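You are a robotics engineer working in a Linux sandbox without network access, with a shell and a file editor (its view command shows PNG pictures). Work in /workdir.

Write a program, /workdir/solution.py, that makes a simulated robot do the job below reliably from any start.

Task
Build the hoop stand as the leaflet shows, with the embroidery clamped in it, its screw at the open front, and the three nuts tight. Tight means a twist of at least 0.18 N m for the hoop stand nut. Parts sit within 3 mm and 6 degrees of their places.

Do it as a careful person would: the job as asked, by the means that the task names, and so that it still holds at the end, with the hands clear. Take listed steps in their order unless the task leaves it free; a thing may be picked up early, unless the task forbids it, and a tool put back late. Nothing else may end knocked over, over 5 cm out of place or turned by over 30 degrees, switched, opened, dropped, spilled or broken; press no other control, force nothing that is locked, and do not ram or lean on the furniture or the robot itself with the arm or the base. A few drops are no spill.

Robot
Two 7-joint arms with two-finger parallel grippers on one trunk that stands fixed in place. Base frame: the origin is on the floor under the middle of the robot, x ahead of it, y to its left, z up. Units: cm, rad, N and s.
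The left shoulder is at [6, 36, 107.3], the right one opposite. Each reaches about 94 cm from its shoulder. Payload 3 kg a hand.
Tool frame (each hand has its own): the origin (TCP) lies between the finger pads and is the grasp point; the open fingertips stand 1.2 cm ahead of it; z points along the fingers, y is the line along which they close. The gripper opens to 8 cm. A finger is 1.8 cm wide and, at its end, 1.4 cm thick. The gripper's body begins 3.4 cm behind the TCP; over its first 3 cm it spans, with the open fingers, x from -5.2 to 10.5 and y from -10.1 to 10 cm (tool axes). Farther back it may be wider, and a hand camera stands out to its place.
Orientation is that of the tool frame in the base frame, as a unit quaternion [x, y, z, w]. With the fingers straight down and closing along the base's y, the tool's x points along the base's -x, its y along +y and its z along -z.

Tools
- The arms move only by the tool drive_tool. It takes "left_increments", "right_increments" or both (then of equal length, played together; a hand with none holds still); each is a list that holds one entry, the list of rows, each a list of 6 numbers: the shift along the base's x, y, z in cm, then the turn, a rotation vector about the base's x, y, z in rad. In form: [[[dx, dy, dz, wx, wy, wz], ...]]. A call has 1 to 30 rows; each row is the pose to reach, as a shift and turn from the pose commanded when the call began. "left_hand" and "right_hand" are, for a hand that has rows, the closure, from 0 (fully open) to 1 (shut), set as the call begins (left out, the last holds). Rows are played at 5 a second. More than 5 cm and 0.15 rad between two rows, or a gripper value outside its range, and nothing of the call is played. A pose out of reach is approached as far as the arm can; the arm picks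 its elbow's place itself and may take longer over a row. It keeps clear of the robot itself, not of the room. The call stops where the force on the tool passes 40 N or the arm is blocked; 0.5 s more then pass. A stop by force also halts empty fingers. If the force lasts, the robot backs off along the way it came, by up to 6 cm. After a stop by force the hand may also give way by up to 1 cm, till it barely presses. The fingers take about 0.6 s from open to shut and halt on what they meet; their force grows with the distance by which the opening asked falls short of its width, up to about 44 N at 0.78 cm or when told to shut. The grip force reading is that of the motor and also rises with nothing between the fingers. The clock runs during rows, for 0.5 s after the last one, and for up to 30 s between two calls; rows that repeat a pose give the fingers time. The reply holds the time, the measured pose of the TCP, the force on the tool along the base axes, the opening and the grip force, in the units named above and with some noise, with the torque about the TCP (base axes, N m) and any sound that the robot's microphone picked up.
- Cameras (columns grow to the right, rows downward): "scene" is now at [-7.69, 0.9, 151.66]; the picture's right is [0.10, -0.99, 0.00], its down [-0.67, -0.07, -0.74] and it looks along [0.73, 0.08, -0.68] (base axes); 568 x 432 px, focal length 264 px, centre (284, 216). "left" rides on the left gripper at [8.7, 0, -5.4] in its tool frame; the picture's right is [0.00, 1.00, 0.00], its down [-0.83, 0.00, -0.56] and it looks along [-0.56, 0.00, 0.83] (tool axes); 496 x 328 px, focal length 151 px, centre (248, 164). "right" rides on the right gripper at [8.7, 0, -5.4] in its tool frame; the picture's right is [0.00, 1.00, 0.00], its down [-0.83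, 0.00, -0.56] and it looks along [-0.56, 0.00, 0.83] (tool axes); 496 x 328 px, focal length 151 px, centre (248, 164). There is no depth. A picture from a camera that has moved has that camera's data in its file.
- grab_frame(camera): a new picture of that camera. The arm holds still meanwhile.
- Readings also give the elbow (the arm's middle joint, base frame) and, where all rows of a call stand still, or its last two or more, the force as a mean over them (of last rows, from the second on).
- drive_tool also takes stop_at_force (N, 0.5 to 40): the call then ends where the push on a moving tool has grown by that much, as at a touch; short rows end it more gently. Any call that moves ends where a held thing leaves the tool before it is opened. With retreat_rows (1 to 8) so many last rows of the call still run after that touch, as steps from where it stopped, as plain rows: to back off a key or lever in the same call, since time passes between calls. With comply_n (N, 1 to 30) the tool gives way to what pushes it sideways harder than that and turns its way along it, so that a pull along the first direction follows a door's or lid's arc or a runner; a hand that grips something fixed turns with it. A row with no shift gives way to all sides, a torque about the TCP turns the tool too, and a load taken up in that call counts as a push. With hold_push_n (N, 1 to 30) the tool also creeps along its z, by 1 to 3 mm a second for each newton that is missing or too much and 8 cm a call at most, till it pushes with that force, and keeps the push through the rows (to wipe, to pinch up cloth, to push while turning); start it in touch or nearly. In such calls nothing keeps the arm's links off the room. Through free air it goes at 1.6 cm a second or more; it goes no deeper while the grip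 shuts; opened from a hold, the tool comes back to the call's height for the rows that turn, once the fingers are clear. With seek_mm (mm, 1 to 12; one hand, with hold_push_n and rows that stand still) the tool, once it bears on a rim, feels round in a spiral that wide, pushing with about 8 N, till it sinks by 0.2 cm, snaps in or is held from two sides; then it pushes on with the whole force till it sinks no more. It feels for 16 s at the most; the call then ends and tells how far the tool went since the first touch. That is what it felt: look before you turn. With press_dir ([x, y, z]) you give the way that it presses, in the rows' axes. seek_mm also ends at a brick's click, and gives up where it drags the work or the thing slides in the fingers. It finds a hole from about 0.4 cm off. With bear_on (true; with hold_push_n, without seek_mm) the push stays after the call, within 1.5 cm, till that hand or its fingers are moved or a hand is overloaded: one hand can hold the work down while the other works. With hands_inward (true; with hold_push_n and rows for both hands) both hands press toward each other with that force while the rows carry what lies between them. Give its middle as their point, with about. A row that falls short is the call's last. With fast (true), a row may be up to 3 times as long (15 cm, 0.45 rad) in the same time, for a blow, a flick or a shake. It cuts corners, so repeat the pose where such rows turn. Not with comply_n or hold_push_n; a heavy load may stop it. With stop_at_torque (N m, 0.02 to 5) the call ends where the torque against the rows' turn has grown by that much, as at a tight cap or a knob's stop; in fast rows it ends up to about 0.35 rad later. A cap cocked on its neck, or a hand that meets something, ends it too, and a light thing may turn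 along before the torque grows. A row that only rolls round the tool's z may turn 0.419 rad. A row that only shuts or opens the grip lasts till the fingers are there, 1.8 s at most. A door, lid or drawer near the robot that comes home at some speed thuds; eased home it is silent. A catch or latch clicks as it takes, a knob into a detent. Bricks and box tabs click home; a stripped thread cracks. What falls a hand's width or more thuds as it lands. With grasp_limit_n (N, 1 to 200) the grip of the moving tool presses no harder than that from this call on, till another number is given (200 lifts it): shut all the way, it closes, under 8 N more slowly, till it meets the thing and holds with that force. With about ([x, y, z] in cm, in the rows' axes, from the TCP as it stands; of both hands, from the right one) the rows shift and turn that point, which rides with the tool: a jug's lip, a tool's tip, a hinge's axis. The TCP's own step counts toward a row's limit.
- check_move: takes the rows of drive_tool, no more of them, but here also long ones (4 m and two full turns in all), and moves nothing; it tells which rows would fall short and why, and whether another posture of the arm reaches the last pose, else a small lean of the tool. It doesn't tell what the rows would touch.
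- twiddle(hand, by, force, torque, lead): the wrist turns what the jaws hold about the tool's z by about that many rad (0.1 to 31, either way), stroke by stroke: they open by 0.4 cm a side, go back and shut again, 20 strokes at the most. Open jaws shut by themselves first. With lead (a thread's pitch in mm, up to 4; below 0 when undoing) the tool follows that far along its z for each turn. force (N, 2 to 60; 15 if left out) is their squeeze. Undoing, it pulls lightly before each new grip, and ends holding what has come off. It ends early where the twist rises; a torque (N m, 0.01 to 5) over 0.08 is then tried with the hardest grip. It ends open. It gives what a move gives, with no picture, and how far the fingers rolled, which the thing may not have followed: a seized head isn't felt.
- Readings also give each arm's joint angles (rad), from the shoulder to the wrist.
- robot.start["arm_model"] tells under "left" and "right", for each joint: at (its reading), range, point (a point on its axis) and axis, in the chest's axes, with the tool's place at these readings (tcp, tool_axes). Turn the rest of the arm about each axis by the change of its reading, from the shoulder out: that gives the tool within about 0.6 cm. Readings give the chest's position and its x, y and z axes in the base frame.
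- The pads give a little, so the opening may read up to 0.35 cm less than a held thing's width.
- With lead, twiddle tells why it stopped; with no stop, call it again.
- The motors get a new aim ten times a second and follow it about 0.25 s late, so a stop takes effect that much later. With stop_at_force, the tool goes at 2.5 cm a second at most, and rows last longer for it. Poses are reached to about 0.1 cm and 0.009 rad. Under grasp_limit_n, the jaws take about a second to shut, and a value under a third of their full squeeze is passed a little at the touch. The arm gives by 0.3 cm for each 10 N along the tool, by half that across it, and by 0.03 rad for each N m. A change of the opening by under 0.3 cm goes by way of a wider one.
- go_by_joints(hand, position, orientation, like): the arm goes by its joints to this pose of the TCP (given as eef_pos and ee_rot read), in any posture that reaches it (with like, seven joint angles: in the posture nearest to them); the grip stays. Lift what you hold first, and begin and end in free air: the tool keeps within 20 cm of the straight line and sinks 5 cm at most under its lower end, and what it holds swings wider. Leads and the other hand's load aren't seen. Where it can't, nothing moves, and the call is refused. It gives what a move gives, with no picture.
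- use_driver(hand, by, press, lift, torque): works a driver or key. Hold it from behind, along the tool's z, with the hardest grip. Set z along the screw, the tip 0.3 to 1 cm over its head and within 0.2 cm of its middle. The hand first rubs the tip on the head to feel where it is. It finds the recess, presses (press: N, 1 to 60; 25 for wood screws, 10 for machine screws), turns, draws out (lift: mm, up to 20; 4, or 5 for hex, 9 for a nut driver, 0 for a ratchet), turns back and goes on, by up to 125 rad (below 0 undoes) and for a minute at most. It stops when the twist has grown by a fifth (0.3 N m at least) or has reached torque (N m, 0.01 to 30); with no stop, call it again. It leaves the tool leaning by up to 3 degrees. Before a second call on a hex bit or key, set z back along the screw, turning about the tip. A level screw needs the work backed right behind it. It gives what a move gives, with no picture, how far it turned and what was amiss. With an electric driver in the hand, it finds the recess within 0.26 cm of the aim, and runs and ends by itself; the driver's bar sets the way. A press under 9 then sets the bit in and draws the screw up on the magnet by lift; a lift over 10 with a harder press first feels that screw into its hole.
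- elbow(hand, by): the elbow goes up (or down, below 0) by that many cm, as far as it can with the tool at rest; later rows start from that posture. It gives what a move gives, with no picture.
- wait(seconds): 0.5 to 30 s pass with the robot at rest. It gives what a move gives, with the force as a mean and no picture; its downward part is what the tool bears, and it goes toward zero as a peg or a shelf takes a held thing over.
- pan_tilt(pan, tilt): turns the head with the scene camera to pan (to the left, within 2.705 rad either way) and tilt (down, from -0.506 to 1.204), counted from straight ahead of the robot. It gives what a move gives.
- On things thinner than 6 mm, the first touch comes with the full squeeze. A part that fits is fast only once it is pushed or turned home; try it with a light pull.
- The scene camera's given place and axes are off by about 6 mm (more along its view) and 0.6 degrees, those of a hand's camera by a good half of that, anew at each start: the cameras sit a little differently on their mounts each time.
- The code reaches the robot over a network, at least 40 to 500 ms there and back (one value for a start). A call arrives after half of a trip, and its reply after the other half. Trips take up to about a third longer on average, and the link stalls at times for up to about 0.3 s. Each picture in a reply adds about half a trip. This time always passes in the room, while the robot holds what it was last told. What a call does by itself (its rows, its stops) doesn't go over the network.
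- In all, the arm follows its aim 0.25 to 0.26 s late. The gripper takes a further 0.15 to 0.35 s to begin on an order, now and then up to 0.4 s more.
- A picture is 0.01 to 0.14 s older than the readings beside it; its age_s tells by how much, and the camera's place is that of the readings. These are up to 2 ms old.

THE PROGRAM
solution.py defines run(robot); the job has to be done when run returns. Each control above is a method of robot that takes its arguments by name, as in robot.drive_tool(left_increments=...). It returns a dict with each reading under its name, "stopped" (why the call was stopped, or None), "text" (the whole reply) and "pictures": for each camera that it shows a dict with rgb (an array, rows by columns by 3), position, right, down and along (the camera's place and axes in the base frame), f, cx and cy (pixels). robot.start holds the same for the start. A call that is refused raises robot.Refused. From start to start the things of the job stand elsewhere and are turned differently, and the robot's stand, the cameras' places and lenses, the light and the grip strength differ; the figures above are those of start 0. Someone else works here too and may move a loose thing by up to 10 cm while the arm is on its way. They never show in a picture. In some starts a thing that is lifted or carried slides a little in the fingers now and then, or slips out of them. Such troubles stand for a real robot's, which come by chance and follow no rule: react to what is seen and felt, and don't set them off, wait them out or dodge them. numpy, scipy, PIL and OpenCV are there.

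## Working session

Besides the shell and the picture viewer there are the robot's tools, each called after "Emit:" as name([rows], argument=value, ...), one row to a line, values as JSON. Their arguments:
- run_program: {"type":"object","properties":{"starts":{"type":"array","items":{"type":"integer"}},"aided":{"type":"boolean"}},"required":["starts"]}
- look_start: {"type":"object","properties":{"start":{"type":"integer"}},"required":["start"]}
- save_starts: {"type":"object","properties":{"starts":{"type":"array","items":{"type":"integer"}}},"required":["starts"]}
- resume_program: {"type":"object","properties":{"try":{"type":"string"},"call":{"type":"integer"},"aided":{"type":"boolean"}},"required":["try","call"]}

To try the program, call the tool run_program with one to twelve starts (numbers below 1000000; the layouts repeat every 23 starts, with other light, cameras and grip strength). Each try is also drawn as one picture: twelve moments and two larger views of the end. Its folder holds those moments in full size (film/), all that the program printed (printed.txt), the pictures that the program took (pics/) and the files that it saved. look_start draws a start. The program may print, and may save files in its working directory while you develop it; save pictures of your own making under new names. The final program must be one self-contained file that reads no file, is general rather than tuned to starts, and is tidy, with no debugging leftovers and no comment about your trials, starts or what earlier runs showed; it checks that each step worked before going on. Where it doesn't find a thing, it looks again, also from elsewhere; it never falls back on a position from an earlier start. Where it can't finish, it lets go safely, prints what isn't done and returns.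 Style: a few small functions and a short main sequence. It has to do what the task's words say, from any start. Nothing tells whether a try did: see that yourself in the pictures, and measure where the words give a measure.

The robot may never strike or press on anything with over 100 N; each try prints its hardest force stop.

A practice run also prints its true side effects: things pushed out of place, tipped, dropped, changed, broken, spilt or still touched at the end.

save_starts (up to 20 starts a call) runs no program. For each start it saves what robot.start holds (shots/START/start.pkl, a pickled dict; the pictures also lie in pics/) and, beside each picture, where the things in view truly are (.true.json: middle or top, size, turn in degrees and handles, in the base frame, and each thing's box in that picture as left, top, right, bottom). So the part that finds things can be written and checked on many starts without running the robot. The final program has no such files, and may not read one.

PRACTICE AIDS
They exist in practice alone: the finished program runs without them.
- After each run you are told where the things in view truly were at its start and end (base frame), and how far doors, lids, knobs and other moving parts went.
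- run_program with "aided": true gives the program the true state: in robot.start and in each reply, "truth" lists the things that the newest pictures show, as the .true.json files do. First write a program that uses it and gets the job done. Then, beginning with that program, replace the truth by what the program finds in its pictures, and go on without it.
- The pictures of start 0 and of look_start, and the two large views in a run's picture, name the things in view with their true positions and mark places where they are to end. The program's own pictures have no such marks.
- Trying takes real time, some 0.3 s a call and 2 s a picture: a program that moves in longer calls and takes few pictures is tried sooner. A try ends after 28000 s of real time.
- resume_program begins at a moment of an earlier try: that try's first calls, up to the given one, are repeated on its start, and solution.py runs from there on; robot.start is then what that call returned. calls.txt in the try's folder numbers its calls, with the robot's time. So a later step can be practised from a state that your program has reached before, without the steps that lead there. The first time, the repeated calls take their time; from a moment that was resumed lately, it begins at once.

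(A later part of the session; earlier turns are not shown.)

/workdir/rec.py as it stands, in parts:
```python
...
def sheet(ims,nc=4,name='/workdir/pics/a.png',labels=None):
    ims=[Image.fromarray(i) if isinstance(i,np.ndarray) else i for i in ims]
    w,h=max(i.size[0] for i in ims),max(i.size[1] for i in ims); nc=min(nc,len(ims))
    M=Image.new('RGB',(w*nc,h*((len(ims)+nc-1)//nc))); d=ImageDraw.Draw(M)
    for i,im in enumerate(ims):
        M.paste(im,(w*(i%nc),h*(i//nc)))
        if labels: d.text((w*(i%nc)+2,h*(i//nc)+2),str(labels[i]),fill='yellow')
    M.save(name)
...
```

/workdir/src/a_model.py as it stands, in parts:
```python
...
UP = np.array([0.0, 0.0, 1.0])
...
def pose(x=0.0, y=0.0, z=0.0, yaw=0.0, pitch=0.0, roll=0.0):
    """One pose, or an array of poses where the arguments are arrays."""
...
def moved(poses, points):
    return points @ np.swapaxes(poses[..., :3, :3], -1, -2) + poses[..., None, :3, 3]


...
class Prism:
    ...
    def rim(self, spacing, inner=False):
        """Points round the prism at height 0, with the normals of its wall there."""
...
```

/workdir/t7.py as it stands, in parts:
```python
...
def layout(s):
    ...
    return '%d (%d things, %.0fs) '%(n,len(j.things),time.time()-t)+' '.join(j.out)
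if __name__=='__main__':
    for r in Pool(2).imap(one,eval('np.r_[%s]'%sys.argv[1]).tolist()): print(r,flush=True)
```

View /workdir/runs/020_start5/film.png

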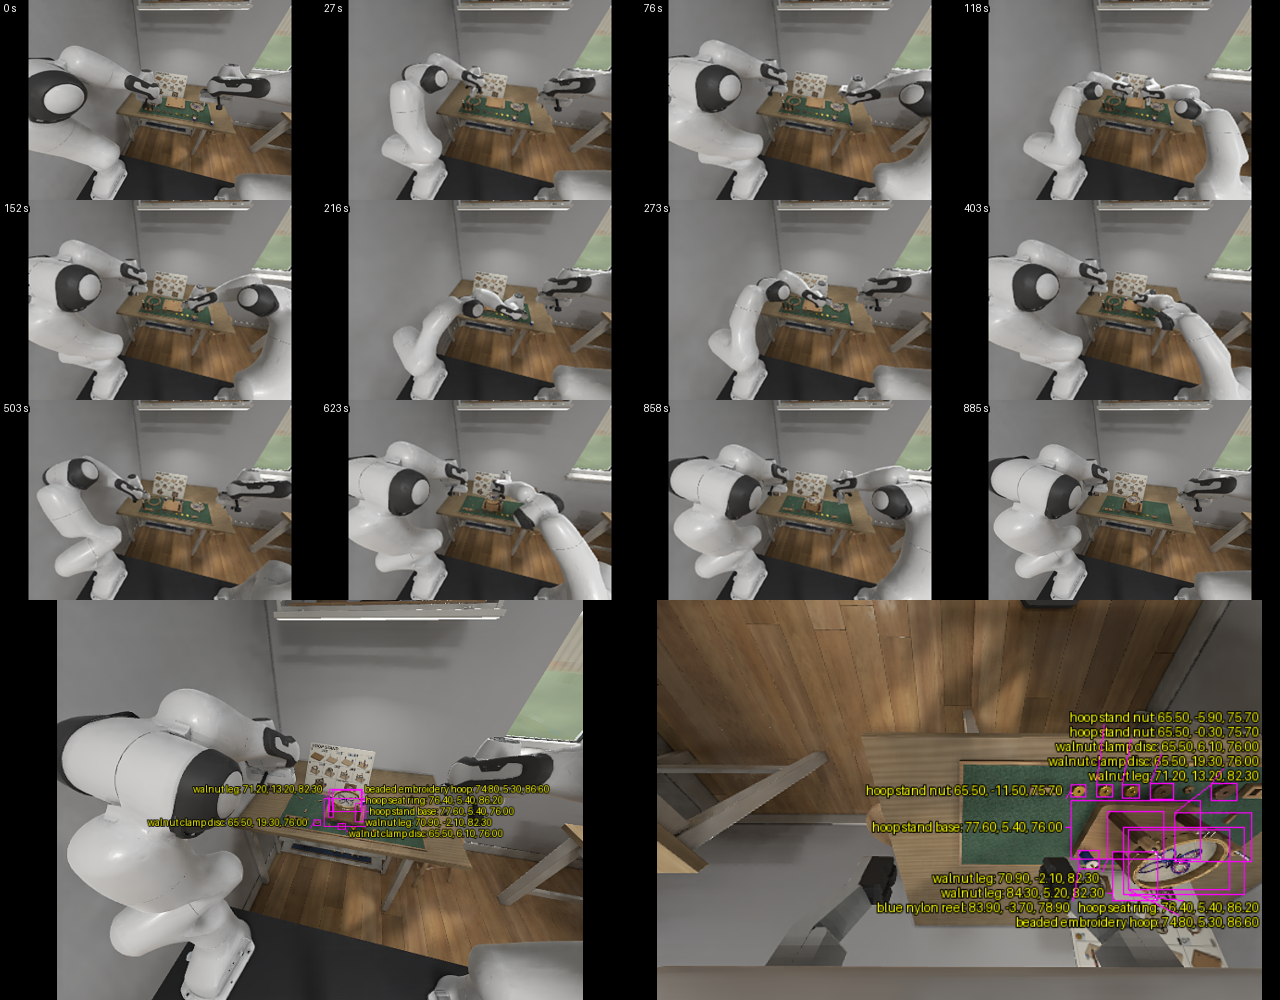

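```bash
cd /workdir && cat runs/020_start5/log.txt | cut -c1-190 | awk '$1>260' | head -30; python3 rec.py 20:5 26,27,30,31,47,48,49,50 .8 4
```

```text
 261   615s p46 held gripped hoop w 0.69 err(0.11 0.08 0.04 y-1 t0) elbow [ 37. -27. 112.]
 262   618s p46 held lifted hoop w 0.69 err(0.12 0.02 0.05 y-1 t0) elbow [ 36. -27. 117.]
 264   623s p47 hold hoop sup 0.27 -> 0.57 shift [0.09 0.00 0.07] rot [-0.05 0.08 -0.02] old err(0.08 0.10 0.03 y-0 t0) new err(-0.00 0.08 -0.05 y-0 t0)
 264   623s p47 track base [77.45 5.34 74.99] moved 0.06 sup 0.67  err(-0.15 -0.06 -0.01 y-0 t0)
 269   631s p47 over hoop [0.03 -0.09 1.66] f [ 0.1  0.8 -1.9] w 0.69 TRUE-rel(-0.13 -0.15 1.73 y-0 t-0)
 270 STOP stopped in row 15 (right hand): the force on the tool changed by as much as was asked; the commanded pose now lies on the row's li
 271   636s p47 down hoop [0.07 -0.07 -0.15] f [-0.7 -0.6 -0.2] w 0.69 TRUE-rel(-0.13 -0.15 -0.07 y-0 t-0)
 274   641s p48 track base [77.45 5.38 75.00] moved 0.04 sup 0.62  err(-0.15 -0.02 -0.00 y-0 t0)
 274   641s p48 track hoop [75.39 5.27 85.96] moved 0.08 sup 0.67  err(-0.01 -0.02 0.06 y0 t0)
 274   641s p48 placed hoop seen [0.01 -0.15 -0.00] TRUE-rel(-0.13 -0.15 -0.07 y-0 t-0)
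 274   641s p48 step disc [6.73 0.00 12.35] -----------
 274   641s p48 plan left [65.47 12.71 76.92 -0.00 -0.45 0.00] [84.18 5.21 88.67 -0.03 -0.45 -0.00] 1.60
 279   656s p49 track disc [65.48 12.62 75.60] moved 0.09 sup 0.82  err(-0.02 -0.08 0.04 y0 t0)
 286   669s p49 held gripped disc w 3.5 err(-0.01 -0.03 -0.09 y0 t0) elbow [ 34.  35. 125.]
 287   672s p49 held lifted disc w 3.5 err(0.02 0.03 -0.11 y0 t0) elbow [ 30.  36. 129.]
 289   677s p50 hold disc sup 0.43 -> 0.62 shift [-0.01 -0.00 -0.06] rot [-0.01 0.57 0.00] old err(0.05 0.02 -0.03 y0 t0) new err(0.03 0.02 0.03 y0 t0)
 289   677s p50 track base [77.48 5.30 75.00] moved 0.08 sup 0.05  err(-0.12 -0.10 -0.00 y-1 t0)
Trying again: the base is not where it was
 305   717s p57 guess base [77.46 5.33 75.00] moved 0.00 sup 0.51  err(-0.14 -0.07 0.00 y-0 t0)
 305   717s p57 guess base [97.34 -17.15 72.97] moved 0.00 sup 0.09  err(19.73 -22.54 -2.03 y1 t1)
 305   717s p57 guess base [92.43 -18.41 74.66] moved 0.00 sup 0.01  err(14.83 -23.81 -0.34 y4 t0)
 305   717s p57 guess base [95.41 -21.51 77.51] moved 0.00 sup 0.11  err(17.83 -26.93 2.51 y2 t2)
 305   717s p57 guess base [95.40 -18.25 77.81] moved 0.00 sup 0.11  err(17.79 -23.66 2.81 y1 t0)
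Trying again: the base is not in sight
 320   755s p64 guess base [77.47 5.33 75.00] moved 0.00 sup 0.51  err(-0.13 -0.07 0.00 y-1 t0)
 320   755s p64 guess base [96.32 -17.48 74.00] moved 0.00 sup 0.05  err(18.72 -22.88 -1.00 y-3 t0)
 320   755s p64 guess base [92.38 -17.72 75.00] moved 0.00 sup 0.01  err(14.78 -23.12 0.00 y4 t0)
 320   755s p64 guess base [95.44 -21.30 77.45] moved 0.00 sup 0.11  err(17.86 -26.71 2.45 y1 t1)
 320   755s p64 guess base [95.42 -18.37 77.77] moved 0.00 sup 0.11  err(17.82 -23.78 2.77 y1 t1)
Trying again: the base is not in sight
```

View /workdir/pics/a.png

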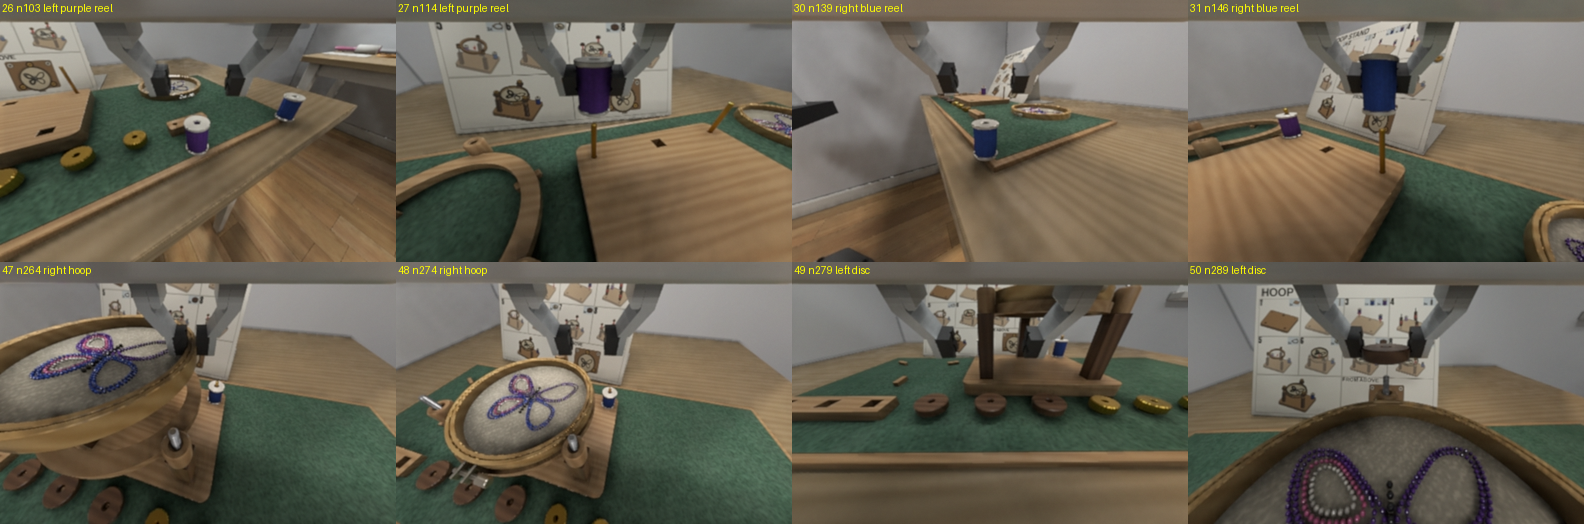

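```bash
cd /workdir && ls -la --time-style=full-iso runs/020_start5 | head -12; cat > top.py <<'E'
from t7 import *
COL=dict(board=(90,90,90),base=(230,190,140),pin=(255,220,0),leg=(160,90,40),disc=(200,100,60),nut=(255,220,0),hoop=(255,255,255))
def top(things,label='',extra=None,z=4.5):
    im=np.zeros((int(48*z),int(90*z),3),np.uint8); m=things[0].pose[1,3]
    px=lambda p:np.c_[(m+45-p[:,1])*z,(100-p[:,0])*z].round().astype(np.int32)
    for t in things:
        for pr in t.kind.body:
            r=pr.rim(.3)[0]; c=COL.get(t.kind.name,(200,80,255) if 'pur' in t.kind.name else (80,120,255) if 'blue' in t.kind.name else (120,220,120))
            cv2.polylines(im,[cv2.convexHull(px(moved(t.pose,np.r_[r+UP*pr.top,r+UP*pr.bottom])))],True,c)
        for pr in t.kind.holes: cv2.polylines(im,[px(moved(t.pose,pr.rim(.3)[0]))],True,c)
    if extra is not None:
        for p in px(extra): cv2.circle(im,tuple(p),0,(255,0,0))
    cv2.putText(im,label,(3,14),0,.5,(255,255,0)); return im
if __name__=='__main__':
    sheet([top(layout(n),'%d m=%.1f'%(n,layout(n)[0].pose[1,3])) for n in eval('np.r_[%s]'%sys.argv[1])],3)
E
python3 top.py 7,8,12,14,15,21
```

```text
total 43420
drwxr-xr-x  4 agent agent     4096 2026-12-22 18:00:24.399235022 +0000 .
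drwxr-xr-x 31 agent agent     4096 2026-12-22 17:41:07.019192721 +0000 ..
-rw-r--r--  1 agent agent     8324 1970-01-01 00:00:00.000000000 +0000 calls.txt
drwxr-xr-x  2 agent agent     4096 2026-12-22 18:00:24.371235021 +0000 film
-rw-r--r--  1 agent agent  1333760 1970-01-01 00:00:00.000000000 +0000 film.png
-rw-r--r--  1 agent agent    22519 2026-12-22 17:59:35.411233232 +0000 log.txt
-rw-r--r--  1 agent agent     5856 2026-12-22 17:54:50.535222820 +0000 notes.pkl
drwxr-xr-x  2 agent agent    12288 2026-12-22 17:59:35.401199811 +0000 pics
-rw-r--r--  1 agent agent      239 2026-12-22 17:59:35.411233232 +0000 printed.txt
-rw-r--r--  1 agent agent 42979872 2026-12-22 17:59:35.407233231 +0000 rec.pkl
-rw-r--r--  1 agent agent    64566 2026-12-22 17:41:07.024044446 +0000 solution.py
```

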